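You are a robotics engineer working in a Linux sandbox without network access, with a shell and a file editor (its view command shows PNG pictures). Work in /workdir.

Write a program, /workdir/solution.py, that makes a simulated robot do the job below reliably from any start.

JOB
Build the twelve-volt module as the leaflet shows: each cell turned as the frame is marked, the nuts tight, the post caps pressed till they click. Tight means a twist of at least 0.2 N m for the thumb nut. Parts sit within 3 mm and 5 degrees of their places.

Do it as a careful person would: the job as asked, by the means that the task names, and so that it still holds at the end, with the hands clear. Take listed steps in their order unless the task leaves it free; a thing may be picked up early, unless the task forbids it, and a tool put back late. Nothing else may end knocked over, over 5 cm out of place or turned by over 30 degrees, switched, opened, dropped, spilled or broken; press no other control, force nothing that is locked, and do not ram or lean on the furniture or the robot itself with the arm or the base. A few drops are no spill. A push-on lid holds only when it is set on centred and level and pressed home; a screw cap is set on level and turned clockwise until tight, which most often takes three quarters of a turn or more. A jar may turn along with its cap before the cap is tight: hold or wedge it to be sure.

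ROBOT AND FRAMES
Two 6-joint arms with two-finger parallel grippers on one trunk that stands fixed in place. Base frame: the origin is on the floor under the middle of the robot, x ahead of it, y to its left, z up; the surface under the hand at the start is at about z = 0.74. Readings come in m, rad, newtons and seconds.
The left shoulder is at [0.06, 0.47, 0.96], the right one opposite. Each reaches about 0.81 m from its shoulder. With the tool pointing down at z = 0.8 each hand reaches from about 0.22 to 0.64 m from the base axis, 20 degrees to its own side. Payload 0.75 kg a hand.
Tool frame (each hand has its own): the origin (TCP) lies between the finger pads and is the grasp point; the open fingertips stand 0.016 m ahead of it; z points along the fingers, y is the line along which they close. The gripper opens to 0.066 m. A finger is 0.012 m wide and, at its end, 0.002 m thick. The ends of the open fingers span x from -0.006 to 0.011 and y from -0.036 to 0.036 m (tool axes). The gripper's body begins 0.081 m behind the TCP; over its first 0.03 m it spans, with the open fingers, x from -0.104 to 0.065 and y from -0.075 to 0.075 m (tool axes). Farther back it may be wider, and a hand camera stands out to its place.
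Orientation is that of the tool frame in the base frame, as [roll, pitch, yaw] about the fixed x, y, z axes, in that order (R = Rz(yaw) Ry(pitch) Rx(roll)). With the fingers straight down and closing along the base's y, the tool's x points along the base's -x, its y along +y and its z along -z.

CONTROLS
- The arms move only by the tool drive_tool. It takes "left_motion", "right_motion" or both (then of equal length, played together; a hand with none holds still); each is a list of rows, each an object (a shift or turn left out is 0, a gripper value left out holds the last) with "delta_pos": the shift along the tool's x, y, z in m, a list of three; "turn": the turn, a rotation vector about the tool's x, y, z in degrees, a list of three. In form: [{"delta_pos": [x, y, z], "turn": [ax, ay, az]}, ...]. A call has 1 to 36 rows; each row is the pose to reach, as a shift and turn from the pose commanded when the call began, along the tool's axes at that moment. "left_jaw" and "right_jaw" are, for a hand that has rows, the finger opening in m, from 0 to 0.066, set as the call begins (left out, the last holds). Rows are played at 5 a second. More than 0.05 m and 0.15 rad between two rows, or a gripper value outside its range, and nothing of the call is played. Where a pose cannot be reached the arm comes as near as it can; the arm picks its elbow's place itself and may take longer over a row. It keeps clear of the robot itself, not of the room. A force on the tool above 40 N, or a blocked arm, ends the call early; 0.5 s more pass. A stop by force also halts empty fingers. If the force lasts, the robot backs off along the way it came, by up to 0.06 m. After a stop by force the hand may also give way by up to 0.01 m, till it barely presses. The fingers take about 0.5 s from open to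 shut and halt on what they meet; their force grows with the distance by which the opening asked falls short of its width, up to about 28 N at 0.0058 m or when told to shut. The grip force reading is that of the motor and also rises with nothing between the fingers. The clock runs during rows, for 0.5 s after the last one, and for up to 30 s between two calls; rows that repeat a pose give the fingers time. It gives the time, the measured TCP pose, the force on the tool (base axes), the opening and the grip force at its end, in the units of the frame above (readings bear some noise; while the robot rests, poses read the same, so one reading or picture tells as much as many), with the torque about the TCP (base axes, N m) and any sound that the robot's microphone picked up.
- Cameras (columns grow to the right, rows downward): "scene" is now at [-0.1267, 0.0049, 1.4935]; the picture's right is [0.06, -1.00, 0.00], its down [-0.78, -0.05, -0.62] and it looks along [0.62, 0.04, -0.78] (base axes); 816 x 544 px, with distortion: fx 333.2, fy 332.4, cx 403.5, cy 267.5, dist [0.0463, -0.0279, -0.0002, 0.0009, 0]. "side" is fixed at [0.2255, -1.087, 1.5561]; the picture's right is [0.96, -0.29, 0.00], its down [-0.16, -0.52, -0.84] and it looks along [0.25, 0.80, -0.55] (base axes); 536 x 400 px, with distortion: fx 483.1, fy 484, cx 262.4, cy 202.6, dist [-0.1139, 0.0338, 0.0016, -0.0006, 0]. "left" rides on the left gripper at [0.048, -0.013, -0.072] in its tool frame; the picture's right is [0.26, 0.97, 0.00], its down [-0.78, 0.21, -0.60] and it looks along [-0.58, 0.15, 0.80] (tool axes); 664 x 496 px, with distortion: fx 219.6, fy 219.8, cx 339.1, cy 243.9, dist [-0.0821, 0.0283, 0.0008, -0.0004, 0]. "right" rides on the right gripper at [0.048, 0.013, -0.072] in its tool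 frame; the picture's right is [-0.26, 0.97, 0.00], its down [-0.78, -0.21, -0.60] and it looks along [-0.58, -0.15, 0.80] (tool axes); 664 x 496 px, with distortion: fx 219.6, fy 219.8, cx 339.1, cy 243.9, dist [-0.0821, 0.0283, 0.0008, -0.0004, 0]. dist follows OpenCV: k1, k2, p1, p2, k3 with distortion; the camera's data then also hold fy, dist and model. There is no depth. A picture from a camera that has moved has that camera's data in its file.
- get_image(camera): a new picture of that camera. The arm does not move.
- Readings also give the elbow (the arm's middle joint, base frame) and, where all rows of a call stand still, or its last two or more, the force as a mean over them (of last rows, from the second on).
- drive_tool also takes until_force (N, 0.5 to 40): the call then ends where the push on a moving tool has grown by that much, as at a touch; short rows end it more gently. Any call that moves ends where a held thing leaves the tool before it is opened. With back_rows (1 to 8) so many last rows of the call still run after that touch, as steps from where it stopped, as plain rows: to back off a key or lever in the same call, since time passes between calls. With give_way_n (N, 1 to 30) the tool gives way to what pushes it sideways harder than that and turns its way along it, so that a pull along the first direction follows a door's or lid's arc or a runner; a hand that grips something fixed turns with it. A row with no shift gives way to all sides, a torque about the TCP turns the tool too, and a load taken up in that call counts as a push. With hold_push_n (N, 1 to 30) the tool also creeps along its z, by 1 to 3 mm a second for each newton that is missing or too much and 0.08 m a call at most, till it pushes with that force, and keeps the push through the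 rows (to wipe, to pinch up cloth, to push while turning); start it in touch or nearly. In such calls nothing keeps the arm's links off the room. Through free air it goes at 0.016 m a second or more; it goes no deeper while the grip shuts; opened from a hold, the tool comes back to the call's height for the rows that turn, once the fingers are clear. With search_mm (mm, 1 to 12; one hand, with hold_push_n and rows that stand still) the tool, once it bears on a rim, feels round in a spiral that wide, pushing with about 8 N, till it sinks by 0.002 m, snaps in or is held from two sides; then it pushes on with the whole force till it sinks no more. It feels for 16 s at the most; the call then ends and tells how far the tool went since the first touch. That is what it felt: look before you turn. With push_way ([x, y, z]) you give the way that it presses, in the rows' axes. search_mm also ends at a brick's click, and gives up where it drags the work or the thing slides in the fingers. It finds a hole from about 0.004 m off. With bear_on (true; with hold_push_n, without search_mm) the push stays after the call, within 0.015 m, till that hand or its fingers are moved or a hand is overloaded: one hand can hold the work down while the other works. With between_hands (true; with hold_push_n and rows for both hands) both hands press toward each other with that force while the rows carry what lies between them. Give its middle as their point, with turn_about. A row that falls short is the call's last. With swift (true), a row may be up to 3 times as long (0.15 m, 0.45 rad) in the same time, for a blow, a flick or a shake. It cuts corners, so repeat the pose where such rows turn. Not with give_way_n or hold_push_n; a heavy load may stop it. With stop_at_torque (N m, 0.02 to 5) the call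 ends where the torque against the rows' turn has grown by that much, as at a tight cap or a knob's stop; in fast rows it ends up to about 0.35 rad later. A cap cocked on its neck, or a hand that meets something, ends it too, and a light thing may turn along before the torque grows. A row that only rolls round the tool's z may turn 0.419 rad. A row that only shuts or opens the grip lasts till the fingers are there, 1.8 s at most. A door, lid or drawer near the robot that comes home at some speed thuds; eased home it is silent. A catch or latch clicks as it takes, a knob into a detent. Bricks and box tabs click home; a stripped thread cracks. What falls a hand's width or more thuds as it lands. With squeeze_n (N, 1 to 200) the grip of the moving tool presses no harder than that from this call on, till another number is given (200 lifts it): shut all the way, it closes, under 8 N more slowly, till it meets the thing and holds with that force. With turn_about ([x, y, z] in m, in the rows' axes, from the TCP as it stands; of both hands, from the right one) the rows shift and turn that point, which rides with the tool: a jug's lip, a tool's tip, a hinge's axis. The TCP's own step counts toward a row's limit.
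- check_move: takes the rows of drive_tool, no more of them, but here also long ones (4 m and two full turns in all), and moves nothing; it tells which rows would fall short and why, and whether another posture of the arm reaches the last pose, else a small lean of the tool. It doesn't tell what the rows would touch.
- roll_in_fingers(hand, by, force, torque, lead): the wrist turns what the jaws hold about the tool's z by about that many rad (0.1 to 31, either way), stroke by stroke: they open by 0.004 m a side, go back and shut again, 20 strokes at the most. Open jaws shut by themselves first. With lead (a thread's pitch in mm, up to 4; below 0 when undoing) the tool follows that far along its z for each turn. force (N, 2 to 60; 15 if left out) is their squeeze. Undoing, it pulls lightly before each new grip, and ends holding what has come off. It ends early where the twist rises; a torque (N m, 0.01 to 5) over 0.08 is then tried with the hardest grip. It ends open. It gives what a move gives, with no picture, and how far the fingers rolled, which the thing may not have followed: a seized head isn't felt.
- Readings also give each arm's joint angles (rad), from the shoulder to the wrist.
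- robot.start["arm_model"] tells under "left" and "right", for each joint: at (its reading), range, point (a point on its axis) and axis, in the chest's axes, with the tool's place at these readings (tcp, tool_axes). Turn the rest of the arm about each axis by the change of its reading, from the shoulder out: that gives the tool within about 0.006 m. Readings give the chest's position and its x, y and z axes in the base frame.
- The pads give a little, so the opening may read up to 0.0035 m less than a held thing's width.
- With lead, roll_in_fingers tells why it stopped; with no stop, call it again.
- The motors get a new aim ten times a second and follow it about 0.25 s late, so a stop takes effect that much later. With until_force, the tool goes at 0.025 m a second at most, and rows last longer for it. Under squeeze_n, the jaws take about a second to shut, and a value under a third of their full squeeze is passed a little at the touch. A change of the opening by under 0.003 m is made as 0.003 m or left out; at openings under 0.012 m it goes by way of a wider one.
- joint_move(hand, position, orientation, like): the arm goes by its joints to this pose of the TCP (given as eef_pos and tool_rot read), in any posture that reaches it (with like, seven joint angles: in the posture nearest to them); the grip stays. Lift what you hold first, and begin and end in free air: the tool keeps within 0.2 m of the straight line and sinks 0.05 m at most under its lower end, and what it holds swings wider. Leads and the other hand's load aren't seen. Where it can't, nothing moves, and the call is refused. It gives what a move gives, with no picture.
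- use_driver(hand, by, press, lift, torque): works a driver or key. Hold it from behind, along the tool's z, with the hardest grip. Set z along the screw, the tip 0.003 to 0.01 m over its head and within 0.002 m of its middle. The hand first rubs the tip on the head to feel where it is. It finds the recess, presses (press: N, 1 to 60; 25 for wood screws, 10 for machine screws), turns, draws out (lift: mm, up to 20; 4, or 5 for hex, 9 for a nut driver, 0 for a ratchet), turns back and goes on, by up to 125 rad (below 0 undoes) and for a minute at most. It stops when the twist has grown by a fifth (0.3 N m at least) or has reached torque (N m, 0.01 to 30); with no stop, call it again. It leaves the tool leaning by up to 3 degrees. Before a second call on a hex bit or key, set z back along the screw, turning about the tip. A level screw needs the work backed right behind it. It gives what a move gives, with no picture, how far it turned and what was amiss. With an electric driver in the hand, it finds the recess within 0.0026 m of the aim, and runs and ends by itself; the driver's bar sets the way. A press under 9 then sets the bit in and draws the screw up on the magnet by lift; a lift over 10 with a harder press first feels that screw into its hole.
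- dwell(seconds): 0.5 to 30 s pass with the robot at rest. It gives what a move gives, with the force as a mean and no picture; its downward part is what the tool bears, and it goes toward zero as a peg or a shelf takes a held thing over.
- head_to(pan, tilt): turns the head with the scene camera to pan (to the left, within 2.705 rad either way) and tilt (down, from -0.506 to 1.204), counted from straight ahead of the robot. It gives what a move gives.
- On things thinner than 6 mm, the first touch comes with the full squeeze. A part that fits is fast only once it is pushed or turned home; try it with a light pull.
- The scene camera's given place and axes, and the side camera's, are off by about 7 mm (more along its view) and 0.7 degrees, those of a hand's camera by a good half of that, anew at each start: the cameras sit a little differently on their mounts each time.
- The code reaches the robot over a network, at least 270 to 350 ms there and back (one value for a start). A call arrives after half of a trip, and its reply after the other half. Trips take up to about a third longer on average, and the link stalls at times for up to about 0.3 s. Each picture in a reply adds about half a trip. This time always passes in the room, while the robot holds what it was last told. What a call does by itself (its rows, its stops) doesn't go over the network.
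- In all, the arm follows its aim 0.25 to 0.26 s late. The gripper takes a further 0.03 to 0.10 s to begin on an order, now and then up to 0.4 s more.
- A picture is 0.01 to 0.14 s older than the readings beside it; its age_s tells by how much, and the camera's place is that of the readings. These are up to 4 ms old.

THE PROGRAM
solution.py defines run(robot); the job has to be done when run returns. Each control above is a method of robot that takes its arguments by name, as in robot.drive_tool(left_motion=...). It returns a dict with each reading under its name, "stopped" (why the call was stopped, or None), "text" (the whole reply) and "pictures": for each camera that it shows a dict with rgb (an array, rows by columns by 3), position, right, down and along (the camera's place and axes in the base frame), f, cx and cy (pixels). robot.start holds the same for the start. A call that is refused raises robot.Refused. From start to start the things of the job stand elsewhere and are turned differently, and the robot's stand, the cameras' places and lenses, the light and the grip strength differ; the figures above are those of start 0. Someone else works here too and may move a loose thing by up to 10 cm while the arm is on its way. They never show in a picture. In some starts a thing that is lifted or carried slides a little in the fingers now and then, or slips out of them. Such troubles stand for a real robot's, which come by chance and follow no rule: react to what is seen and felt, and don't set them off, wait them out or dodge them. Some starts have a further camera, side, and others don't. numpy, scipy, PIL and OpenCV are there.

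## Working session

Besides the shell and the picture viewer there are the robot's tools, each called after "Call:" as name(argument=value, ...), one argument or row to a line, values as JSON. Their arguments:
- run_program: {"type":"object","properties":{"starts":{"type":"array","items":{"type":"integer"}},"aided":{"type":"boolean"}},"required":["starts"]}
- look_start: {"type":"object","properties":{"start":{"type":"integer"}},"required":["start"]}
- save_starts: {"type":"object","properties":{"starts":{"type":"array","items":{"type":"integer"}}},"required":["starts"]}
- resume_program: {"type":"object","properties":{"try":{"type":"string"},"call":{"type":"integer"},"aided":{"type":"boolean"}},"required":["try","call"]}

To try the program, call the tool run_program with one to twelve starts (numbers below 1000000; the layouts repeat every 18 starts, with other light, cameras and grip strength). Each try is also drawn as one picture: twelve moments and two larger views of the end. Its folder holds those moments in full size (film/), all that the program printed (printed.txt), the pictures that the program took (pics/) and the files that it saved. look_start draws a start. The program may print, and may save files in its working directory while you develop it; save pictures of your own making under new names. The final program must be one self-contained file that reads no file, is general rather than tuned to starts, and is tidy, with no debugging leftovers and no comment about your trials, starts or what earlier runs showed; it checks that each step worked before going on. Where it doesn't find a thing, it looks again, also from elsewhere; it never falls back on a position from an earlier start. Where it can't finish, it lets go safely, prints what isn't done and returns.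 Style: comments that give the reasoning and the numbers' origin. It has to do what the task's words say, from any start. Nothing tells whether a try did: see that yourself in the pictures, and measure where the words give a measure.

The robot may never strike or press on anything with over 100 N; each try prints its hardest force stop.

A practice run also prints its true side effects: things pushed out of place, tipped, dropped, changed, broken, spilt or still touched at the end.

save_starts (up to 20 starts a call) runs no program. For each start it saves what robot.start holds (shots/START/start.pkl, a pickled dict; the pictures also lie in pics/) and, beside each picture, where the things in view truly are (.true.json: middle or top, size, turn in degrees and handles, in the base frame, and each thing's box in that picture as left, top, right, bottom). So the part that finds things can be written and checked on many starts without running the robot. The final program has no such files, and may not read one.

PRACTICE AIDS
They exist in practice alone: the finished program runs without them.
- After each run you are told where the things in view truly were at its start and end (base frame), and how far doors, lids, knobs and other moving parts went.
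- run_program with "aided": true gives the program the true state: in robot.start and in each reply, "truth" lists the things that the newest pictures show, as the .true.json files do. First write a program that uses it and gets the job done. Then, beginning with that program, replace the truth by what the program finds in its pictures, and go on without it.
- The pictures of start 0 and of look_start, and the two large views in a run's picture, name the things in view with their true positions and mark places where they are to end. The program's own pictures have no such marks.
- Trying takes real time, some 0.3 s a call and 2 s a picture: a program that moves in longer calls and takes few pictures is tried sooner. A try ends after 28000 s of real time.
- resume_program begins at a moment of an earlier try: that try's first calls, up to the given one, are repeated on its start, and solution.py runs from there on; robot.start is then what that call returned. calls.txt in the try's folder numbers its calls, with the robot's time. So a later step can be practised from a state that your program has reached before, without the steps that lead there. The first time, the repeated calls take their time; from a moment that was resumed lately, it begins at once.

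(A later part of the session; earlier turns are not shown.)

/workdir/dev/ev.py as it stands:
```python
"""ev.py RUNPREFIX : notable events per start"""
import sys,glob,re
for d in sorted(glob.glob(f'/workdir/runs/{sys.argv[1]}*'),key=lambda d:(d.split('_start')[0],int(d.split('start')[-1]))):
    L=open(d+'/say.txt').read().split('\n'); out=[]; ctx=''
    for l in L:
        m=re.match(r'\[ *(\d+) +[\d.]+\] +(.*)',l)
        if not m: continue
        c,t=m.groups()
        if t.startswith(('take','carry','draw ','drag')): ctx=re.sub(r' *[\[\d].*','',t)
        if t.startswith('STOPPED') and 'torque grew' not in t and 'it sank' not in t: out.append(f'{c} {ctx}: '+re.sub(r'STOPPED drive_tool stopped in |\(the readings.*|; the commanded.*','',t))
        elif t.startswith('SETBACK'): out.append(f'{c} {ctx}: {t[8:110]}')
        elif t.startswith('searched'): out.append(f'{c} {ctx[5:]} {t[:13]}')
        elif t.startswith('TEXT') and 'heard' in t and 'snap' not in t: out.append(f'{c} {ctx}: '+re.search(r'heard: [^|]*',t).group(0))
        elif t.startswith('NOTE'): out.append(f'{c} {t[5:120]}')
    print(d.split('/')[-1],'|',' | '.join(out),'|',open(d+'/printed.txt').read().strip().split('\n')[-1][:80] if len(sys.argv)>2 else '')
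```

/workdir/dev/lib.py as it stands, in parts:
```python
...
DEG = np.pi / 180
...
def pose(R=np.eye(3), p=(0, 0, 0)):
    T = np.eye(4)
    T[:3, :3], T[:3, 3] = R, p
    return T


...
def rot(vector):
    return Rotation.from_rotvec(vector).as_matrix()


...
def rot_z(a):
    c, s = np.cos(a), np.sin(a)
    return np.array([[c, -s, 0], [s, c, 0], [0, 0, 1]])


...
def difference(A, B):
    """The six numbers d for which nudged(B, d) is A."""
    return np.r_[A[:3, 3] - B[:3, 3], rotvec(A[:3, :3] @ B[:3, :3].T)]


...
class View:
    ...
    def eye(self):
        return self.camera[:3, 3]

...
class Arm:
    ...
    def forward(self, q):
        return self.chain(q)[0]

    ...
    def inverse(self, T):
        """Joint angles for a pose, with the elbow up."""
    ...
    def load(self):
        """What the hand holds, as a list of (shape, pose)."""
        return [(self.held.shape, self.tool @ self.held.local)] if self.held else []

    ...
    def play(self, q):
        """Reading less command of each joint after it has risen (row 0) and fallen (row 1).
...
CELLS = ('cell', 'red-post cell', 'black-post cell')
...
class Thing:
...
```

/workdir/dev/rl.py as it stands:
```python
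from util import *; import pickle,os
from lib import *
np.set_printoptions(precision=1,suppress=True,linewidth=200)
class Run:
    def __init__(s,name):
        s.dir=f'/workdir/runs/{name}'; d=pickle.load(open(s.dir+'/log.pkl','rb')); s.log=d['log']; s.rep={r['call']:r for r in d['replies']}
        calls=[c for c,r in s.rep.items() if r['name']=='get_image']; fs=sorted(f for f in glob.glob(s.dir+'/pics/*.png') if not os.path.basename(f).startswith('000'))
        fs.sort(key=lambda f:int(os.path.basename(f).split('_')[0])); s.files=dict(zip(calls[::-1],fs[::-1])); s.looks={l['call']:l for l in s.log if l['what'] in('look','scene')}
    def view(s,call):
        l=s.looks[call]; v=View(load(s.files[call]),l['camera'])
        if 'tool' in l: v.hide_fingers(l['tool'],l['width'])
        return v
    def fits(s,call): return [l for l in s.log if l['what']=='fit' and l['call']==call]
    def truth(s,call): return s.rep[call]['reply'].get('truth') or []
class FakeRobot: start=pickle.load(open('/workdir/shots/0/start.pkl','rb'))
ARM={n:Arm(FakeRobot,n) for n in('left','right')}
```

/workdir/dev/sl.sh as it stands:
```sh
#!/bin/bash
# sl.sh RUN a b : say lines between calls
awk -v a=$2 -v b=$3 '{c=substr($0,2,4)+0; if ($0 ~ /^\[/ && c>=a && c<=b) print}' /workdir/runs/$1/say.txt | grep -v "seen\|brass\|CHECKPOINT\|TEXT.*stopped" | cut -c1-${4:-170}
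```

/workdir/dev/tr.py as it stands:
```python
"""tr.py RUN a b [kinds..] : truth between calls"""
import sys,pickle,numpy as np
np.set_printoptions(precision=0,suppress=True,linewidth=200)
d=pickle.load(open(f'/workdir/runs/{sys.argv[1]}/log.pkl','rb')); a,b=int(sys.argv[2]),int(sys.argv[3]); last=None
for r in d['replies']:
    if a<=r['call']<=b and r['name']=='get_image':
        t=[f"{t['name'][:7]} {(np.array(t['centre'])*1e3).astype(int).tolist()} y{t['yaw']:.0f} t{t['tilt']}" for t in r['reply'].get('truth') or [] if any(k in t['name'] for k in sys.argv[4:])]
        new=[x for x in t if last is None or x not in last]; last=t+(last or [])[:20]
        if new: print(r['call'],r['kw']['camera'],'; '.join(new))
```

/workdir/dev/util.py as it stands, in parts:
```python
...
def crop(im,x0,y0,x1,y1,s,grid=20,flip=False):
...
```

```bash
cd /workdir/runs/023_start6; ls | grep -v ck_; ls film; cat printed.txt | head; cd ../../dev; python3 - <<'E'
from rl import *
r=Run('023_start6')
for c in (425,427,428,429,430,431,432,433):
    x=r.rep[c]; rp=x['reply']; print(c,{k:v for k,v in x['kw'].items() if 'motion' not in k},np.array(rp['left_eef_pos'])*1e3,np.array(rp['left_tool_rot'])*57.3,rp['left_force'],rp['left_moment'],rp['left_width'],rp['stopped'])
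print(r.rep[428]['reply']['text'])
for t in r.truth(426):
    if 'thumb' in t['name'] or 'sleev' in t['name']: print(t['name'],t['centre'],t['yaw'],t['tilt'])
E
```

```text
calls.txt
film
film.png
log.pkl
pics
printed.txt
say.txt
solution.py
00_0s.png
01_37s.png
02_75s.png
03_114s.png
04_182s.png
05_258s.png
06_417s.png
07_576s.png
08_753s.png
09_881s.png
10_1035s.png
11_1180s.png
FAILED Setback('the nut does not come tight') 1179.8 553
425 {} [376.8 184.6 888.6] [-179.3   -0.2   93.1] [-6.7, 7.0, -1.2] [-0.22, -0.17, 0.03] 0.0242 None
427 {} [378.5 186.9 878.8] [-179.2    0.3   93.2] [0.0, 0.1, 17.8] [0.31, 0.32, -0.07] 0.0242 None
428 {'hold_push_n': 8, 'search_mm': 6} [380.3 187.9 873.2] [-178.5    1.1   93.3] [-8.9, 1.6, 5.3] [-0.34, -0.07, 0.01] 0.024 None
429 {} [378.2 188.9 872.3] [178.8   1.6 -19.3] [-12.5, 4.3, 9.3] [-0.3, 0.03, 0.07] 0.024 None
430 {} [378.1 189.  872.2] [179.    1.7 -19.4] [-12.2, 4.2, 8.2] [-0.49, -0.08, 0.01] 0.024 None
431 {} [378.  189.  872.2] [179.1   1.8 -19.4] [-8.4, 1.1, 9.9] [-0.38, -0.02, 0.03] 0.024 None
432 {'left_jaw': 0.031} [379.8 192.1 867.7] [178.3   1.7 -59.7] [-3.4, -2.0, 3.1] [0.08, 0.13, -0.08] 0.0316 None
433 {'left_jaw': 0.0215} [377.8 190.3 866.7] [179.7   2.4 -19.2] [-2.9, -3.4, 2.9] [-0.14, 0.06, 0.08] 0.0238 None
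time: 877.0
left_eef_pos: [0.3803, 0.1879, 0.8732]
left_tool_rot: [-3.115, 0.019, 1.628]
left_force: [-8.9, 1.6, 5.3]
left_mean force: [-0.96, -2.15, 11.15]
left_moment: [-0.34, -0.07, 0.01]
left_width: 0.024
left_gripper_force: 33.6
left_joint angles: [0.707, 0.375, 0.0, 1.698, 0.037, 1.075, -0.826]
left_elbow: [0.186, 0.3629, 1.2171]
right_eef_pos: [0.3189, -0.3431, 0.944]
right_tool_rot: [-3.105, 0.002, -2.693]
right_force: [0.7, 0.2, -1.1]
right_mean force: [1.69, 0.96, -0.86]
right_moment: [0.06, -0.02, 0.01]
right_width: 0.0402
right_gripper_force: 0.1
right_joint angles: [0.48, -0.15, 0.0, 2.14, -0.04, 1.152, 0.047]
right_elbow: [0.0732, -0.4631, 1.2657]
left joints allow a turn about the tool's z of: [2.094, -3.84]
the left tool went since the first touch: [0.0023, 0.0019, -0.0043]
chest position: [0.0001, 0.0, 0.9601]
chest axes: [[1.0, 0.0, 0.0002], [0.0, 1.0, 0.0001], [-0.0002, -0.0001, 1.0]]
head pan, tilt: [0.0, 0.869]
stops so far: 1, the hardest at 40 N
sleeved copper link [0.315, 0.158, 0.842] -88.0 0
sleeved copper link [0.377, 0.207, 0.842] 92.0 0
sleeved copper link [0.382, 0.116, 0.842] 92.0 0
thumb nut [0.375, 0.231, 0.846] -152.0 0
thumb nut [0.512, -0.27, 0.753] -96.0 0
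thumb nut [0.507, -0.32, 0.753] -96.0 0
thumb nut [0.377, 0.185, 0.867] -138.0 1
thumb nut [0.563, -0.275, 0.753] -96.0 0
thumb nut [0.558, -0.325, 0.753] -96.0 0
```

```bash
cd /workdir/runs/023_start6; python3 -c "
from PIL import Image
im=Image.open('film.png'); print(im.size)
w,h=im.size
im.crop((0,int(h*0.55),w,h)).save('/tmp/v.png')
"
```

```text
(1280, 1000)
```

View /tmp/v.png

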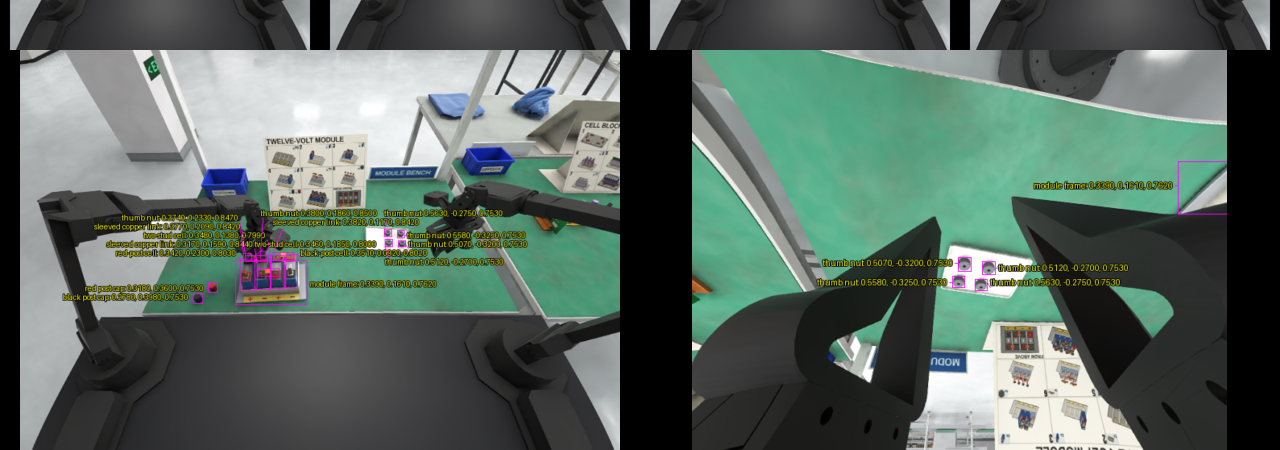

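```bash
cd /workdir/dev; python3 ev.py 023_start1 | grep "start1 \|start10" | tr '|' '\n' | cut -c1-140; python3 - <<'E'
from rl import *
for s in (1,4,7,10):
    r=Run(f'023_start{s}')
    for c,x in r.rep.items():
        rp=x['reply']
        if rp.get('stopped') and 'left the tool' in rp['stopped']:
            h='left' if 'left hand' in rp['stopped'] else 'right'; p=r.rep[c-1]['reply']
            print(s,c,h,'from',np.array(p[h+'_eef_pos'])*1e3,'to',np.array(rp[h+'_eef_pos'])*1e3,'dt',rp['time']-p['time'],rp['stopped'][:18],len(x['kw'][h+'_motion']),rp.get('heard'),p[h+'_gripper_force'])
E
```

```text
023_start1 
 268 take link: row 8 (left hand): the held thing left the tool 
 268 take link: Setback('the left arm stopped: stopped in row 8 (left hand): the held thing left the tool; the command 
 297 link searched 2.71 
 
023_start10 
 73 drag right: row 23 (right hand): the force on the tool passed its limit at 40 N  
 131 draw cell left: Setback('neither hand gets at the red-post cell') 
 189 red-post cell searched 36.2 
 189 take red-post cell: Setback('the red-post cell does not go down on its seat') 
 208 take red-post cell: row 10 (left hand): the held thing left the tool 
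 208 take red-post cell: Setback('the left arm stopped: stopped in row 10 (left hand): the held thing left the tool; the comman 
 225 take red-post cell: row 13 (left hand): the held thing left the tool 
 225 take red-post cell: Setback('the left arm stopped: stopped in row 13 (left hand): the held thing left the tool; the comman 
 252 take red-post cell: Setback('the red-post cell does not go down on its seat') 
 255 take red-post cell: Setback('the red-post cell does not sit in the hand as it should') 
 257 take red-post cell: Setback('the red-post cell does not sit in the hand as it should') 
 259 take red-post cell: Setback('the red-post cell does not sit in the hand as it should') 
 
1 268 left from [320.4 -21.7 757.7] to [319.  -22.1 893.8] dt 2.800000000000068 stopped in row 8 ( 16 None 28.2
4 283 right from [ 648.8 -403.5  760.8] to [ 637.  -389.5  805.5] dt 2.699999999999932 stopped in row 7 ( 28 None 22.4
4 313 left from [322.1 -21.8 760.5] to [321.3 -22.3 893.6] dt 2.8999999999999773 stopped in row 7 ( 18 None 21.7
7 83 left from [450.6 369.2 822.4] to [452.4 368.5 874.4] dt 2.799999999999983 stopped in row 7 ( 31 None 32.7
10 208 left from [543.7 268.5 820.3] to [545.6 267.5 890.2] dt 3.5 stopped in row 10  32 None 33.4
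10 225 left from [541.4 274.3 823.3] to [538.1 271.5 894.4] dt 3.5 stopped in row 13  31 None 33.5
```

```bash
cd /workdir/dev; python3 ev.py 023_start3 | tr '|' '\n' | cut -c1-140; ./sl.sh 023_start3 30 100 170 | grep -v "learn\|at grasp\|shut"; python3 tr.py 023_start3 1 100 module red-post
```

```text
023_start3 
 56 drag left: Moved('the frame stands elsewhere') 
 82 draw red-post cell left: Moved('the red-post cell stands elsewhere') 
 84 draw red-post cell left: Moved('the red-post cell stands elsewhere') 
 86 draw red-post cell left: Moved('the red-post cell stands elsewhere') 
 674 take nut: row 16 (left hand): the arm was blocked (hand on something outside) 
 
[ 30   55.9] offsets [ -0.14  -0.2   -1.06 -15.38 -19.34   7.33] [  3.83   3.55  -1.05 -25.34  -4.85   2.6 ] [3.34 3.97 6.46 3.34 4.67 8.94 3.29 3.71 6.36 3.33 5.01 8.91 
[ 30   55.9] shift [-10.17   2.4    0.  ]
[ 30   55.9] slide [521.24  38.93 740.54] -> [375. 160. 740.] 21 ['red cap', 'black cap', 'red cap', 'black cap']
[ 30   55.9] carry red cap left 0 [402.89  94.67 740.  ] -> [320. 360. 740.]
[ 32   60.1]    direct red cap 0.973 74 [ 1.02 -1.91  2.27  0.17  0.12  0.  ]
[ 34   62.4]    direct red cap 0.947 75 [ 0.19 -0.43 -0.74  0.13  0.13  0.02]
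[ 38   70.8]    held red cap 1.000 33 [ 0.    0.01  2.   -0.33  0.56  0.  ]
[ 39   72.8]    set down red cap [ 1.54 -0.77  0.18 -0.08 -0.12  0.35]
[ 41   77.2] slide [521.24  38.93 740.54] -> [375. 160. 740.] 21 ['black cap', 'black cap']
[ 41   77.2] carry black cap left 0 [417.51   4.22 740.  ] -> [360. 400. 740.]
[ 43   85.6]    direct black cap 1.000 75 [ 2.3  -2.86 -1.01  0.38  0.16  0.03]
[ 45   88.1]    direct black cap 0.987 75 [-0.06 -0.13  0.45  0.04  0.15  0.03]
[ 51  104.3]    held black cap 1.000 39 [-1.14  0.1  -0.09 -0.2   1.25  0.  ]
[ 52  106.6]    set down black cap [ 1.03 -0.45 -0.22 -0.25  0.13 -0.07]
[ 54  111.2] slide [521.24  38.93 740.54] -> [375. 160. 740.] 21 []
[ 54  111.2] drag left 25 [375. 160. 740.]
[ 56  117.4]    direct frame 0.216 319 [ 0.05  0.82 -0.51  0.42 -0.51 -0.76]
[ 56  117.4]    spot 0.030 0.480 0.379 412 [25.09  9.82  0.57  0.19  0.21 -0.77]
[ 56  117.4]    spot 0.140 0.586 0.810 422 [25.72 46.99 -0.36 -0.02  0.1  -0.97]
[ 56  117.4]    spot 0.140 0.360 0.096 271 [  2.07 -73.02  -0.02   0.14  -0.45 -42.66]
[ 56  117.4]    spot 0.140 0.334 0.437 206 [-96.88  48.52  -3.94  -6.27   1.12 177.64]
[ 56  117.4] SETBACK Moved('the frame stands elsewhere')
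[ 56  117.4] slide [547.2   85.68 740.19] -> [375. 160. 740.] 19 []
[ 56  117.4] drag left 15 [375. 160. 740.]
[ 58  121.6]    direct frame 0.804 327 [ 0.8  -0.54  0.39  0.38  0.41  0.04]
[ 60  124.1]    direct frame 0.708 281 [ 0.34  0.13 -0.28  0.02 -0.12  0.03]
[ 63  134.8]    lag [ 6.18  6.93  4.8   0.36 -0.23  1.37] 0.011
[ 65  137.6]    lag [ 1.23 -1.79  4.42 -0.21 -0.58  1.34] 0.011
[ 68  141.2]    direct frame 0.479 334 [ 2.76 -0.63 -0.16  0.14 -0.61 -0.19]
[ 68  141.2]    spot 0.030 0.569 0.864 346 [ 6.54 -0.88  0.21  0.03  0.58 -0.04]
[ 68  141.2] carry cell left 0 [524.22 276.97 740.  ] -> [520. 360. 740.]
[ 70  150.3]    direct cell 0.963 160 [-0.13 -4.35 -0.25  0.06  0.12  0.6 ]
[ 72  152.6]    direct cell 0.963 160 [ 0.06  0.06 -0.4   0.16 -0.24  0.03]
[ 76  160.4]    held cell 0.848 145 [-0.32  0.35  0.45 -0.31 -0.17 -0.19]
[ 77  162.5]    set down cell [-0.19  0.46 -0.4   0.21  0.14  0.11]
[ 80  167.3] draw red-post cell left 79 [689.12 121.1  740.  ] -> [540. 260. 740.]
[ 82  171.9]    direct red-post cell 0.400 130 [-5.39 -6.01  0.88 -0.14  0.33 -1.05]
[ 82  171.9]    spot 0.030 0.357 0.338 160 [ -3.37 -14.64   1.28  -1.32  -0.47  -9.99]
[ 82  171.9]    spot 0.030 0.284 0.287 157 [-4.47  5.55 -0.53  0.14  0.15 14.51]
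[ 82  171.9]    spot 0.140 0.365 0.208 159 [-5.42  5.93  0.05 -0.77 -0.34 16.65]
[ 82  171.9]    spot 0.140 0.357 0.338 160 [ -3.37 -14.64   1.28  -1.32  -0.47  -9.99]
[ 82  171.9]    spot 0.140 0.347 0.322 121 [ -38.04  -46.4     1.94   -0.69   -2.92 -108.24]
[ 82  171.9]    spot 0.140 0.324 0.733 90 [-65.68 -15.45  -0.12  -0.43   1.42 176.09]
[ 82  171.9] SETBACK Moved('the red-post cell stands elsewhere')
[ 82  171.9] draw red-post cell left 35 [623.44 105.65 739.88] -> [520. 220. 740.]
[ 84  176.1]    direct red-post cell 0.388 183 [-0.83  2.03  0.81  0.53 -0.18 -1.71]
[ 84  176.1]    spot 0.030 0.168 0.383 183 [-0.72  1.99  0.75  0.48 -0.2  -1.8 ]
[ 84  176.1]    spot 0.030 0.140 0.189 212 [26.16  4.06  2.08  1.12  0.02 -3.41]
[ 84  176.1]    spot 0.140 0.412 0.387 204 [  64.21   19.03   -1.11    0.81   -0.24 -164.96]
[ 84  176.1]    spot 0.140 0.390 0.658 219 [ 64.55   5.17   0.5   -1.36   3.32 176.06]
[ 84  176.1]    spot 0.140 0.280 0.194 134 [145.17 -27.61  -1.02   1.18   0.42 -35.67]
[ 84  176.1]    spot 0.140 0.268 0.089 180 [103.61   0.4   -1.36   0.07   1.06 114.37]
[ 84  176.1] SETBACK Moved('the red-post cell stands elsewhere')
[ 84  176.1] draw red-post cell left 55 [687.99 110.82 740.38] -> [520. 220. 740.]
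[ 86  179.7]    direct red-post cell 0.832 137 [-1.73  3.88 -0.98  0.8   0.57  5.12]
[ 86  179.7] SETBACK Moved('the red-post cell stands elsewhere')
[ 86  179.7] draw red-post cell left 79 [686.26 114.7  739.4 ] -> [540. 260. 740.]
[ 88  182.0]    direct red-post cell 0.882 127 [ 0.57 -0.08  0.43  0.02 -0.22 -0.01]
[ 90  184.3]    direct red-post cell 0.835 97 [ 0.36  0.84 -0.09  0.11 -0.2   0.17]
[ 94  199.6]    drawn [ 0.32 -1.87 -1.72 -0.68 -0.08  0.37]
[ 97  203.9] take red-post cell [540.32 258.13 740.  ]
[ 99  208.3]    direct red-post cell 0.970 164 [ 2.61  2.45 -0.46 -0.09  0.04  1.01]
4 scene module  [519, 40, 762] y-90 t0; red-pos [684, 122, 793] y-81 t0
43 left module  [545, 89, 762] y-91 t0
68 left module  [377, 165, 762] y-92 t0
99 left red-pos [538, 264, 793] y-80 t0
```

```bash
cd /workdir/dev; ./sl.sh 023_start3 640 690 170 | grep -v "learn\|direct"| cut -c1-200; python3 tr.py 023_start3 560 700 module thumb; python3 - <<'E'
from rl import *
r=Run('023_start3')
for c in range(664,678):
    x=r.rep[c]; rp=x['reply']
    if 'left_eef_pos' in rp: print(c,{k:v for k,v in x['kw'].items() if 'motion' not in k},np.array(rp['left_eef_pos'])*1e3,np.array(rp['left_tool_rot'])*57.3,rp['left_force'],rp['left_moment'],rp['left_width'],rp['stopped'])
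E
```

```text
[640 1320.8]    at grasp nut [-0.25 -0.23  0.38  0.04 -0.36  0.01]
[641 1322.3]    shut 0.024 33.400
[643 1326.3]    held nut 1.000 33 [ 0.43 -0.01  0.55 -0.24  1.66  0.01]
[644 1328.4]    set down nut [-0.22  1.34  0.06  0.14  0.45  0.  ]
[646 1332.6] take nut [319.78 -18.66 740.  ]
[653 1348.3]    at grasp nut [ 0.55 -0.27  0.57  0.04 -0.1   0.11]
[654 1349.7]    shut 0.024 33.000
[656 1354.3]    held nut 0.969 32 [-0.18  0.06  0.94 -0.05  0.94  0.  ]
[656 1354.3]    focus 0.679 81 [ 0.12 -0.34 -0.94]
[656 1354.3]    line up [ 0.25  4.18 19.98  1.05 -0.24  0.12]
[658 1356.6]    held nut 0.935 31 [ 0.2   0.04  0.05 -0.11  0.65  0.  ]
[658 1356.6]    focus 0.679 81 [ 0.19 -0.37 -0.69]
[658 1356.6]    line up [-0.65  0.11  1.03  0.28  0.19 -0.09]
[659 1359.0]    in 7.088 [2.6, -2.6, 9.1] 0.023
[659 1359.0]    found [-0.33  0.82  7.09]
[660 1360.9]    turn 2.776 0.010 0.023 32.800
[662 1366.3]    regrip [-0.07 -1.12  0.17]
[663 1370.4]    turn 2.774 0.100 0.024 12.000
[664 1374.7]    regrip [-0.77 -1.32  0.47]
[665 1379.2]    turn 2.774 -0.010 0.024 11.800
[666 1383.4]    regrip [-0.77 -1.02  1.17]
[673 1395.7]    turn 2.769 0.030 0.024 11.900
[674 1399.7] STOPPED drive_tool stopped in row 16 (left hand): the arm was blocked (hand on something outside); the commanded pose is now the measured one
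[674 1399.7]    regrip [-2.95  2.71  0.45]
[681 1414.7]    turn 2.761 0.060 0.024 12.900
[682 1418.2]    regrip [-2.27 15.2   4.53]
[689 1429.1] STOPPED drive_tool stopped in row 7 (left hand): the torque grew by the amount asked; the commanded pose is now the measured one
[689 1429.1]    turn 1.071 0.020 0.023 32.600
560 left module  [377, 165, 762] y-92 t0; thumb n [418, 232, 846] y-139 t0; thumb n [353, 189, 846] y-138 t0; thumb n [494, -265, 753] y-71 t0; thumb n [417, 186, 846] y-133 t0; thumb n [318, -16, 749] y-102 t0; thumb n [543, -248, 753] y-71 t0
570 left thumb n [350, 146, 888] y-133 t1
572 left thumb n [351, 146, 867] y-133 t1
574 left thumb n [351, 141, 868] y-133 t0
576 left thumb n [352, 143, 865] y-133 t1
634 left thumb n [352, 143, 846] y-137 t0
643 right thumb n [315, -18, 769] y-86 t0
649 left thumb n [317, -17, 749] y-86 t0
656 left thumb n [416, 144, 885] y-123 t0
658 left thumb n [415, 140, 866] y-123 t2
664 {'left_jaw': 0.031} [415.2 143.5 867. ] [179.2   0.  -61.4] [5.9, -4.1, -0.2] [0.12, 0.19, -0.01] 0.0307 None
665 {'left_jaw': 0.0215} [415.7 143.4 867.1] [179.4   0.3 -20.9] [-0.5, -0.7, 0.4] [-0.14, -0.17, -0.01] 0.0237 None
666 {'left_jaw': 0.031} [415.2 143.8 867.7] [179.2   0.  -61.4] [-3.4, 1.9, -1.9] [-0.16, -0.16, 0.0] 0.0307 None
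667 {} [413.9 144.5 868.8] [-179.8    1.3  -62.8] [-8.7, 8.8, 0.8] [-0.21, -0.14, 0.1] 0.0307 None
668 {} [416.1 142.8 869.3] [-179.3    0.6  -63.1] [-4.8, 4.2, 1.3] [0.12, 0.26, 0.02] 0.0307 None
669 {} [417.2 147.3 866.3] [-179.4    1.6  -62.7] [-9.1, 8.7, 0.2] [-0.16, -0.19, 0.01] 0.0307 None
670 {} [415.2 143.4 866.6] [-179.3    1.3  -62.7] [-8.0, 7.4, 1.0] [0.11, 0.09, -0.08] 0.0307 None
671 {} [415.6 146.6 863.5] [-179.6    1.4  -62.8] [2.2, -2.7, 2.9] [0.2, 0.14, 0.01] 0.0307 None
672 {} [415.6 147.1 863.1] [-179.5    1.5  -62.8] [-1.1, 1.2, -1.3] [-0.09, 0.05, -0.01] 0.0307 None
673 {'left_jaw': 0.0215} [414.8 143.8 863.1] [-179.     0.5  -21.9] [2.0, -3.1, 0.4] [-0.13, 0.0, 0.03] 0.0237 None
674 {'left_jaw': 0.031} [413.2 147.6 867.2] [ 178.5    1.8 -129.6] [0.1, 0.9, 1.2] [-0.07, -0.01, -0.05] 0.0307 stopped in row 16 (left hand): the arm was blocked (hand on something outside); the commanded pose is now the measured one
675 {} [413.8 133.4 869.2] [-179.    -0.5  -66.9] [-0.3, -1.5, -3.0] [-0.06, -0.01, -0.18] 0.031 None
676 {} [413.9 134.5 871.7] [-179.3   -0.2  -64.3] [2.0, -11.2, -5.6] [-0.41, -0.41, -0.41] 0.031 None
677 {} [414.1 134.8 871.7] [-179.3   -0.2  -64. ] [18.9, -30.1, 5.5] [-0.04, -0.23, -0.41] 0.0311 None
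```

```bash
cd /workdir/dev; cat > an4.py <<'E'
from rl import *
np.set_printoptions(precision=2)
allr=[]
for s in range(1,13):
    r=Run(f'023_start{s}'); R=[]
    for l in r.log:
        if l['what']=='follow' and l['free'] and not l['adrift'] and (l['way'][:5]!=0).all() and not r.rep[l['call']]['reply']['stopped']:
            A=ARM[l['arm']]; A.held=Thing(l['held'],np.eye(4)) if l['held'] else None
            if A.laden or l['arm']!='left': continue
            A.learnt=l['learnt']
            exp=l['aim']+np.where(l['way']>0,*A.play(l['q']))
            d=difference(A.forward(l['q']),A.forward(exp)); Rz=rot_z(-l['q'][0])
            R.append(np.r_[l['call'],len(r.rep[l['call']]['kw']['left_motion']),Rz@d[:3]*1e3,Rz@d[3:]*57.3])
    R=np.array(R); allr.append(R)
    k=np.diff(R[:,0])<=2
    print(s,len(R),'sd',R[:,2:].std(0),'max',np.abs(R[:,2:5]).max(0),'ac',[round(np.corrcoef(R[:-1][k,j],R[1:][k,j])[0,1],2) for j in (2,3,4)])
R=np.concatenate(allr)
for a,b in((0,3),(3,4),(4,7),(7,15),(15,40)):
    k=(R[:,1]>=a)&(R[:,1]<b); print(a,b,k.sum(),R[k,2:].mean(0),R[k,2:].std(0))
print(np.corrcoef(R[:,2:].T))
E
python3 an4.py; python3 - <<'E'
import pickle
d=pickle.load(open('/workdir/runs/023_start3/log.pkl','rb'))
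for r in d['replies']:
    if r['call'] in (667,668,669,670,671,672): print(r['call'],[( [round(x*1e3,1) for x in m['delta_pos']],[round(x,1) for x in m['turn']]) for m in r['kw']['left_motion']], r['reply']['time'])
E
```

```text
1 124 sd [0.93 1.28 1.22 0.22 0.24 0.23] max [2.73 6.23 4.48] ac [np.float64(0.09), np.float64(0.54), np.float64(0.1)]
2 26 sd [1.01 1.04 2.45 0.25 0.32 0.16] max [2.15 2.96 8.51] ac [np.float64(0.47), np.float64(0.79), np.float64(0.91)]
3 113 sd [2.82 2.19 1.55 0.21 0.43 0.45] max [9.02 9.28 5.71] ac [np.float64(0.64), np.float64(0.07), np.float64(0.4)]
4 135 sd [1.79 1.7  1.83 0.17 0.29 0.3 ] max [7.03 6.53 9.32] ac [np.float64(0.64), np.float64(0.03), np.float64(0.4)]
5 146 sd [1.5  1.39 1.31 0.19 0.26 0.31] max [5.97 6.13 6.73] ac [np.float64(0.66), np.float64(0.44), np.float64(0.34)]
6 78 sd [1.13 1.05 1.59 0.16 0.24 0.25] max [3.62 2.78 5.35] ac [np.float64(0.05), np.float64(0.35), np.float64(-0.13)]
7 151 sd [1.14 1.31 1.47 0.24 0.25 0.29] max [4.18 5.29 9.47] ac [np.float64(0.38), np.float64(0.2), np.float64(0.43)]
8 147 sd [1.01 1.25 1.91 0.29 0.29 0.22] max [ 4.76  3.95 13.02] ac [np.float64(0.41), np.float64(0.57), np.float64(0.63)]
9 168 sd [1.9  1.51 1.99 0.22 0.35 0.32] max [9.54 8.69 9.27] ac [np.float64(0.53), np.float64(0.61), np.float64(0.05)]
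10 48 sd [1.42 0.9  2.71 0.18 0.34 0.15] max [ 3.78  2.26 10.59] ac [np.float64(0.03), np.float64(-0.21), np.float64(0.63)]
11 133 sd [1.79 1.52 1.86 0.25 0.3  0.31] max [ 6.56  5.16 10.81] ac [np.float64(0.63), np.float64(0.5), np.float64(0.44)]
12 109 sd [1.06 1.   1.48 0.21 0.3  0.2 ] max [3.75 4.26 7.05] ac [np.float64(0.24), np.float64(0.43), np.float64(0.42)]
0 3 95 [-0.18  0.05 -0.   -0.   -0.02  0.03] [1.23 1.11 1.36 0.17 0.24 0.22]
3 4 451 [ 0.17  0.04  0.05 -0.02 -0.03  0.05] [1.59 1.33 1.42 0.18 0.3  0.25]
4 7 372 [ 0.15  0.17  0.06 -0.01 -0.02  0.06] [1.78 1.35 1.97 0.22 0.35 0.27]
7 15 142 [-0.47 -0.48  0.27 -0.04 -0.11  0.14] [1.43 1.79 1.67 0.21 0.3  0.4 ]
15 40 318 [ 0.06  0.19  0.1   0.05 -0.03  0.06] [1.51 1.57 1.96 0.28 0.27 0.32]
[[ 1.    0.25  0.45  0.18 -0.57  0.01]
 [ 0.25  1.    0.05  0.46  0.06  0.19]
 [ 0.45  0.05  1.    0.17 -0.68  0.  ]
 [ 0.18  0.46  0.17  1.   -0.03 -0.09]
 [-0.57  0.06 -0.68 -0.03  1.    0.01]
 [ 0.01  0.19  0.   -0.09  0.01  1.  ]]
667 [([-0.7, 3.2, 6.3], [-0.5, -1.0, 1.0]), ([-1.1, 2.2, 7.1], [0.5, -2.0, 2.2]), ([-1.2, 1.9, 7.3], [0.9, -2.4, 2.5])] 1384.9
668 [([2.0, 0.1, -1.3], [0.0, 0.7, -0.1]), ([2.7, -1.2, 0.3], [0.3, 0.7, 0.0]), ([2.9, -1.6, 0.8], [0.4, 0.7, 0.1])] 1386.4
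669 [([-4.2, -3.5, 0.5], [-0.3, -0.8, -0.8]), ([-4.7, -3.7, 1.2], [-0.3, -0.9, -0.9])] 1387.7
670 [([4.1, 4.2, -0.1], [0.1, 0.7, 0.5]), ([4.5, 4.7, -0.1], [0.0, 0.8, 0.5])] 1388.9
671 [([-1.5, -3.9, 0.1], [-0.0, -0.0, -0.3]), ([-7.5, -1.9, 5.5], [-0.4, -1.0, -0.3])] 1390.2
672 [([3.0, -0.4, -10.1], [0.5, 1.3, 0.0])] 1391.3
```

```bash
cd /workdir/dev; cat > an5.py <<'E'
from rl import *
np.set_printoptions(precision=2)
def commands(r,arm='left'):
    """true command after each call, while known"""
    A=ARM[arm]; C=None; out={}
    for c,x in r.rep.items():
        kw=x['kw']; rp=x['reply']
        if x['name']=='joint_move' and kw['hand']==arm:
            C=pose(Rotation.from_euler('xyz',kw['orientation']).as_matrix(),kw['position']); out[c]=[C]
        elif x['name']=='drive_tool':
            if rp['stopped']: C=None
            if arm+'_motion' in kw:
                if 'hold_push_n' in kw: C=None
                if C is not None:
                    out[c]=[C@pose(rot(np.array(m['turn'])*DEG),m['delta_pos']) for m in kw[arm+'_motion']]; C=out[c][-1]
    return out
if __name__=='__main__':
  allr=[]
  for s in range(1,13):
    r=Run(f'023_start{s}'); R=[]
    for arm in ('left','right'):
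      cm=commands(r,arm)
      for l in r.log:
        if l['what']=='follow' and l['arm']==arm and l['free'] and l['call'] in cm and (l['way'][:5]!=0).all():
            A=ARM[arm]; A.held=Thing(l['held'],np.eye(4)) if l['held'] else None; A.learnt=np.zeros((2,6))
            if A.laden: continue
            aim=A.inverse(cm[l['call']][-1])
            exp=aim+np.where(l['way']>0,*A.play(l['q']))
            d=difference(A.forward(l['q']),A.forward(exp)); Rz=rot_z(-l['q'][0])
            R.append(np.r_[l['call'],len(cm[l['call']]),Rz@d[:3]*1e3,Rz@d[3:]*57.3,arm=='left',(l['q']-exp)*1e3,l['way']])
    R=np.array(R); allr.append(R)
    for a in (1,0):
      Q=R[R[:,8]==a]
      if len(Q)>8:
        k=np.diff(Q[:,0])<=2
        print(s,a,len(Q),'mean',Q[:,2:5].mean(0),'sd',Q[:,2:8].std(0),'max',np.abs(Q[:,2:5]).max(0),'ac',np.array([np.corrcoef(Q[:-1][k,j],Q[1:][k,j])[0,1] for j in (2,3,4)]))
  R=np.concatenate(allr)
  for a,b in((0,3),(3,4),(4,7),(7,15),(15,40)):
    k=(R[:,1]>=a)&(R[:,1]<b); print(a,b,k.sum(),R[k,2:8].mean(0),R[k,2:8].std(0))
  print(np.corrcoef(R[:,2:8].T))
E
python3 an5.py
```

```text
1 1 51 mean [ 0.17  0.24 -0.09] sd [0.7  0.67 0.69 0.16 0.19 0.15] max [1.45 1.91 1.6 ] ac [ 0.    0.18 -0.04]
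1 0 20 mean [-0.27  0.06  0.05] sd [1.42 0.71 1.68 0.13 0.23 0.13] max [3.46 1.55 3.76] ac [ 0.04 -0.25  0.41]
2 1 20 mean [-0.2   0.12 -0.23] sd [0.79 0.59 0.65 0.13 0.22 0.15] max [2.47 1.18 1.76] ac [0.16 0.14 0.31]
3 1 57 mean [ 0.1  -0.21  0.12] sd [0.57 0.59 0.83 0.16 0.18 0.15] max [2.02 1.28 2.35] ac [-0.22  0.37  0.14]
3 0 20 mean [-0.24  0.26 -0.31] sd [1.02 0.52 1.22 0.13 0.15 0.1 ] max [3.68 1.48 3.64] ac [-0.36 -0.15 -0.14]
4 1 72 mean [0.02 0.13 0.13] sd [0.8  0.69 1.27 0.12 0.19 0.16] max [2.52 2.   3.39] ac [0.07 0.38 0.44]
4 0 27 mean [-0.41 -0.02 -0.29] sd [1.27 0.72 2.   0.17 0.21 0.17] max [3.14 1.77 8.03] ac [0.16 0.01 0.01]
5 1 60 mean [-0.05 -0.26 -0.3 ] sd [0.75 0.59 0.72 0.11 0.17 0.15] max [2.52 1.32 2.59] ac [-0.06  0.31  0.24]
5 0 14 mean [0.01 0.27 0.2 ] sd [0.76 0.47 1.29 0.16 0.2  0.14] max [1.68 1.34 2.97] ac [-0.08 -0.29 -0.56]
6 1 13 mean [ 0.23 -0.13 -0.37] sd [1.17 0.75 0.99 0.12 0.19 0.14] max [2.41 1.96 2.05] ac [-0.18  0.17  0.38]
7 1 74 mean [-0.02  0.    0.15] sd [0.68 0.69 0.74 0.13 0.16 0.16] max [2.   1.71 2.09] ac [ 0.12 -0.16  0.24]
7 0 24 mean [-0.41 -0.02 -0.31] sd [1.3  0.82 1.35 0.15 0.26 0.14] max [4.27 1.93 3.16] ac [-0.14  0.07  0.75]
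8 1 54 mean [ 0.05 -0.03  0.05] sd [0.66 0.53 0.56 0.15 0.17 0.14] max [1.82 1.71 1.36] ac [-0.09  0.22  0.1 ]
8 0 20 mean [-0.5   0.07 -0.4 ] sd [1.21 0.61 0.93 0.1  0.26 0.17] max [3.96 1.34 2.42] ac [-0.38  0.01 -0.47]
9 1 12 mean [ 0.43 -0.2   0.4 ] sd [1.23 0.98 1.25 0.11 0.24 0.13] max [2.27 1.67 2.01] ac [-0.42  0.12  0.15]
10 1 32 mean [0.05 0.03 0.27] sd [0.95 0.79 1.45 0.15 0.21 0.16] max [2.46 1.97 3.67] ac [0.33 0.11 0.34]
11 1 19 mean [-0.14  0.15  0.32] sd [0.53 0.72 0.8  0.13 0.2  0.11] max [1.21 1.52 1.74] ac [0.02 0.28 0.22]
12 1 53 mean [-0.02  0.07 -0.31] sd [1.01 0.6  1.09 0.15 0.25 0.16] max [3.29 1.7  3.72] ac [ 0.33 -0.02  0.04]
12 0 21 mean [-0.27 -0.15 -0.35] sd [1.43 0.48 1.36 0.13 0.27 0.17] max [4.06 1.33 4.21] ac [0.11 0.53 0.17]
0 3 14 [-0.18  0.22 -0.54 -0.01 -0.01  0.07] [1.   0.44 0.98 0.15 0.15 0.13]
3 4 130 [ 0.09  0.05 -0.09 -0.   -0.03  0.02] [0.79 0.59 0.97 0.13 0.17 0.16]
4 7 200 [-0.01  0.   -0.06  0.   -0.03  0.01] [0.95 0.68 1.33 0.14 0.25 0.15]
7 15 110 [-0.06  0.04  0.28  0.   -0.06 -0.  ] [0.76 0.69 1.05 0.14 0.19 0.15]
15 40 244 [-0.14  0.02 -0.03  0.02 -0.01  0.01] [0.99 0.73 1.   0.15 0.19 0.16]
[[ 1.   -0.04  0.52 -0.03 -0.56 -0.02]
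 [-0.04  1.   -0.04  0.11 -0.03  0.05]
 [ 0.52 -0.04  1.   -0.04 -0.57 -0.09]
 [-0.03  0.11 -0.04  1.    0.06 -0.11]
 [-0.56 -0.03 -0.57  0.06  1.    0.07]
 [-0.02  0.05 -0.09 -0.11  0.07  1.  ]]
```

```bash
cd /workdir/dev; cat > an6.py <<'E'
from rl import *
np.set_printoptions(precision=1)
for s in (1,3,4,5,6,7,8,9):
    r=Run(f'023_start{s}'); A=ARM['left']; C=None; seg=[]; why=None; fl={l['call']:l for l in r.log if l['what']=='follow' and l['arm']=='left'}
    def flush():
        if why and len(seg)>=6: print(s,why,len(seg),np.mean(seg,0),np.std(seg,0)[:3])
        seg.clear()
    for c,x in r.rep.items():
        kw=x['kw']; rp=x['reply']
        if x['name']=='joint_move' and kw['hand']=='left':
            flush(); why=None; C=pose(Rotation.from_euler('xyz',kw['orientation']).as_matrix(),kw['position'])
        elif x['name']=='drive_tool':
            if 'left_motion' in kw and C is not None:
                m=kw['left_motion'][-1]; C=C@pose(rot(np.array(m['turn'])*DEG),m['delta_pos'])
            if rp['stopped']:
                flush(); why=(c,rp['stopped'][10:60]); C=pose(Rotation.from_euler('xyz',rp['left_tool_rot']).as_matrix(),rp['left_eef_pos'])
            elif 'hold_push_n' in kw: flush(); why=(c,'push',kw.get('search_mm'))
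            l=fl.get(c)
            if l and C is not None and l['free'] and (l['way'][:5]!=0).all() and not l['held'] in CELLS and not rp['stopped']:
                A.held=None; exp=A.inverse(C)+np.where(l['way']>0,*A.play(l['q'])); d=difference(A.forward(l['q']),A.forward(exp)); seg.append(d*[1e3,1e3,1e3,57,57,57])
    flush()
E
python3 an6.py
```

```text
1 (297, ' row 2 (left hand): it sank and bears again, or is') 6 [ 3.4 -2.4 10.2 -1.1 -1.3 -0. ] [1.6 1.7 2.3]
1 (366, ' row 7 (left hand): the torque grew by the amount ') 13 [ 6.2 -4.1  9.4 -0.8 -1.4  1.9] [4.6 2.9 2.8]
1 (463, ' row 6 (left hand): the torque grew by the amount ') 8 [ 4.5 -5.3  9.2 -1.  -1.4  1.4] [4.2 1.9 1.4]
1 (546, ' row 7 (left hand): the torque grew by the amount ') 11 [ 5.4 -2.   9.5 -0.7 -1.1  1.7] [3.8 1.4 1.4]
1 (646, ' row 7 (left hand): the torque grew by the amount ') 12 [ 4.5 -3.4 10.4 -1.  -1.   1.9] [4.3 3.2 2. ]
1 (740, ' row 6 (left hand): the torque grew by the amount ') 8 [ 4.6 -4.2 11.1 -1.  -1.2  1.3] [3.1 2.1 2.5]
1 (831, ' row 5 (left hand): the torque grew by the amount ') 7 [ 0.  -5.7  7.2 -1.2 -1.2  1.1] [1.6 2.5 1.6]
1 (866, 'push', None) 9 [ 0.4 -4.3  4.1 -1.2 -1.2  1.2] [2.  1.1 3.1]
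3 (338, ' row 7 (left hand): the torque grew by the amount ') 18 [ 7.6 -4.3  8.5 -0.8 -1.2  2.2] [5.  2.4 1.4]
3 (440, ' row 5 (left hand): the torque grew by the amount ') 12 [ 4.6 -4.9  9.1 -0.8 -1.1  1.3] [3.9 1.5 1.9]
3 (530, ' row 6 (left hand): the torque grew by the amount ') 10 [ 4.4 -2.7  7.4 -0.9 -0.6  1.9] [4.2 1.6 3. ]
3 (619, ' row 6 (left hand): the torque grew by the amount ') 7 [ 3.4 -2.3  9.6 -0.9 -0.8  1.4] [3.5 1.9 2.4]
3 (674, ' row 16 (left hand): the arm was blocked (hand on ') 7 [ 2.  -9.2 10.9 -1.5 -1.5 -2.4] [2.4 8.  1.7]
4 (410, ' row 7 (left hand): the torque grew by the amount ') 7 [ 6.4 -3.3  9.1 -0.9 -1.1  1.4] [3.6 2.9 2.8]
4 (500, ' row 5 (left hand): the torque grew by the amount ') 6 [ 3.3 -3.7  8.  -0.8 -1.   0.7] [2.1 1.2 1.7]
4 (579, ' row 5 (left hand): the torque grew by the amount ') 13 [ 4.9 -2.3  9.2 -0.8 -0.9  1.5] [3.6 1.4 1.6]
4 (681, ' row 7 (left hand): the torque grew by the amount ') 13 [ 3.  -2.1  9.6 -1.  -0.9  1.3] [2.9 1.9 2. ]
4 (782, ' row 5 (left hand): the torque grew by the amount ') 9 [ 3.3 -3.5 10.2 -0.9 -1.2  0.8] [2.3 2.  2.4]
4 (888, ' row 7 (left hand): the torque grew by the amount ') 8 [ 0.3 -4.8  8.2 -1.1 -1.3  1.4] [1.6 1.4 2.8]
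4 (937, 'push', None) 6 [ 1.6 -3.5  4.8 -1.  -1.2  1.2] [1.9 2.  2.2]
5 (314, ' row 5 (left hand): the torque grew by the amount ') 17 [ 4.7 -4.1 10.6 -0.8 -1.2  1.4] [2.9 2.  3.7]
5 (411, ' row 6 (left hand): the torque grew by the amount ') 16 [ 4.6 -3.9 10.1 -0.7 -1.2  1.3] [3.8 1.9 4.1]
5 (499, ' row 7 (left hand): the torque grew by the amount ') 13 [ 3.8 -3.5  9.2 -0.7 -1.1  1.5] [3.2 1.8 2.1]
5 (610, ' row 7 (left hand): the torque grew by the amount ') 12 [ 3.6 -2.9 10.5 -0.9 -1.1  0.4] [1.7 1.1 1.8]
5 (703, ' row 7 (left hand): the torque grew by the amount ') 9 [ 3.5 -3.4 11.5 -0.9 -1.3  1.1] [2.7 1.8 2.1]
5 (804, ' row 6 (left hand): the torque grew by the amount ') 11 [-1.6 -4.5  8.  -1.1 -1.1  1.3] [1.2 2.1 1.7]
5 (839, 'push', None) 8 [ 0.9 -4.   3.1 -1.1 -1.2  1.4] [1.7 2.2 3. ]
6 (61, ' row 29 (right hand): the force on the tool passed') 54 [ 1.3 -1.5  5.1 -0.3 -0.6 -0.2] [1.  1.1 1.9]
6 (387, ' row 7 (left hand): the torque grew by the amount ') 7 [ 4.7 -2.6  7.9 -0.7 -0.9  1. ] [3.2 1.  1.8]
7 (420, ' row 7 (left hand): the torque grew by the amount ') 11 [ 5.2 -2.8  9.1 -0.7 -1.2  0.9] [2.2 1.4 0.9]
7 (522, ' row 7 (left hand): the torque grew by the amount ') 8 [ 3.8 -4.3  7.6 -0.6 -1.4  1.8] [4.7 2.  2.2]
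7 (604, ' row 6 (left hand): the torque grew by the amount ') 15 [ 3.2 -2.6  8.6 -0.9 -1.1  0.8] [2.4 2.5 2.7]
7 (727, ' row 7 (left hand): the torque grew by the amount ') 16 [ 3.5 -2.4  8.9 -0.9 -0.9  1.4] [3.  1.7 1.2]
7 (825, ' row 7 (left hand): the torque grew by the amount ') 8 [ 4.2 -3.6  9.9 -0.8 -1.   0.9] [1.9 1.8 1.9]
7 (936, ' row 5 (left hand): the torque grew by the amount ') 9 [-1.5 -3.5  6.9 -1.  -1.2  1.4] [0.9 2.  1.6]
7 (975, 'push', None) 11 [-0.2 -4.1  4.9 -1.  -1.2  1.4] [2.5 1.2 2.4]
8 (122, ' row 5 (right hand): the force on the tool passed ') 24 [ 3.  -1.3  7.9 -0.3 -0.9  0. ] [0.9 0.9 2.1]
8 (580, ' row 7 (left hand): the torque grew by the amount ') 13 [ 3.3 -4.4  7.9 -0.8 -1.1  1.4] [3.2 0.6 1.2]
8 (672, ' row 6 (left hand): the torque grew by the amount ') 13 [ 4.6 -3.   8.5 -1.1 -0.7  1.2] [2.8 1.3 1.7]
8 (765, ' row 7 (left hand): the torque grew by the amount ') 13 [ 3.5 -1.8  8.7 -0.8 -0.7  1.3] [2.6 1.3 1.5]
8 (856, ' row 7 (left hand): the torque grew by the amount ') 8 [ 3.3 -2.9  8.8 -0.9 -1.   0.7] [2.  1.5 2.2]
8 (942, ' row 5 (left hand): the torque grew by the amount ') 8 [-0.7 -4.2  7.6 -1.  -1.1  1.6] [2.3 1.6 1.9]
8 (971, 'push', None) 8 [ 0.2 -4.8  2.8 -0.9 -1.2  1.5] [2.5 1.7 2.6]
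9 (62, ' row 28 (right hand): the force on the tool passed') 59 [ 1.8 -0.9  7.2 -0.3 -0.8 -0.2] [1.3 1.  2.2]
9 (396, ' row 7 (left hand): the torque grew by the amount ') 15 [ 3.8 -2.5  8.3 -0.7 -1.1  1.4] [2.2 1.2 1.6]
9 (493, ' row 7 (left hand): the torque grew by the amount ') 10 [ 3.5 -3.2  7.3 -0.6 -1.1  1.5] [3.2 1.5 2.1]
9 (581, ' row 7 (left hand): the torque grew by the amount ') 11 [ 3.9 -1.8  8.5 -0.7 -0.9  1.3] [3.  1.  2.1]
9 (685, ' row 6 (left hand): the torque grew by the amount ') 11 [ 2.8 -2.8  9.1 -1.  -0.7  1.7] [3.8 2.8 2. ]
9 (780, ' row 6 (left hand): the torque grew by the amount ') 29 [ 5.8 -2.8 12.2 -1.  -1.2  2.1] [3.4 3.2 2.2]
9 (916, ' row 6 (left hand): the torque grew by the amount ') 10 [ 1.4 -4.7  7.7 -1.1 -1.1  0.7] [0.9 1.9 1.7]
9 (967, 'push', None) 11 [ 0.1 -2.8  0.4 -1.1 -1.   0.7] [1.  1.4 2.5]
```

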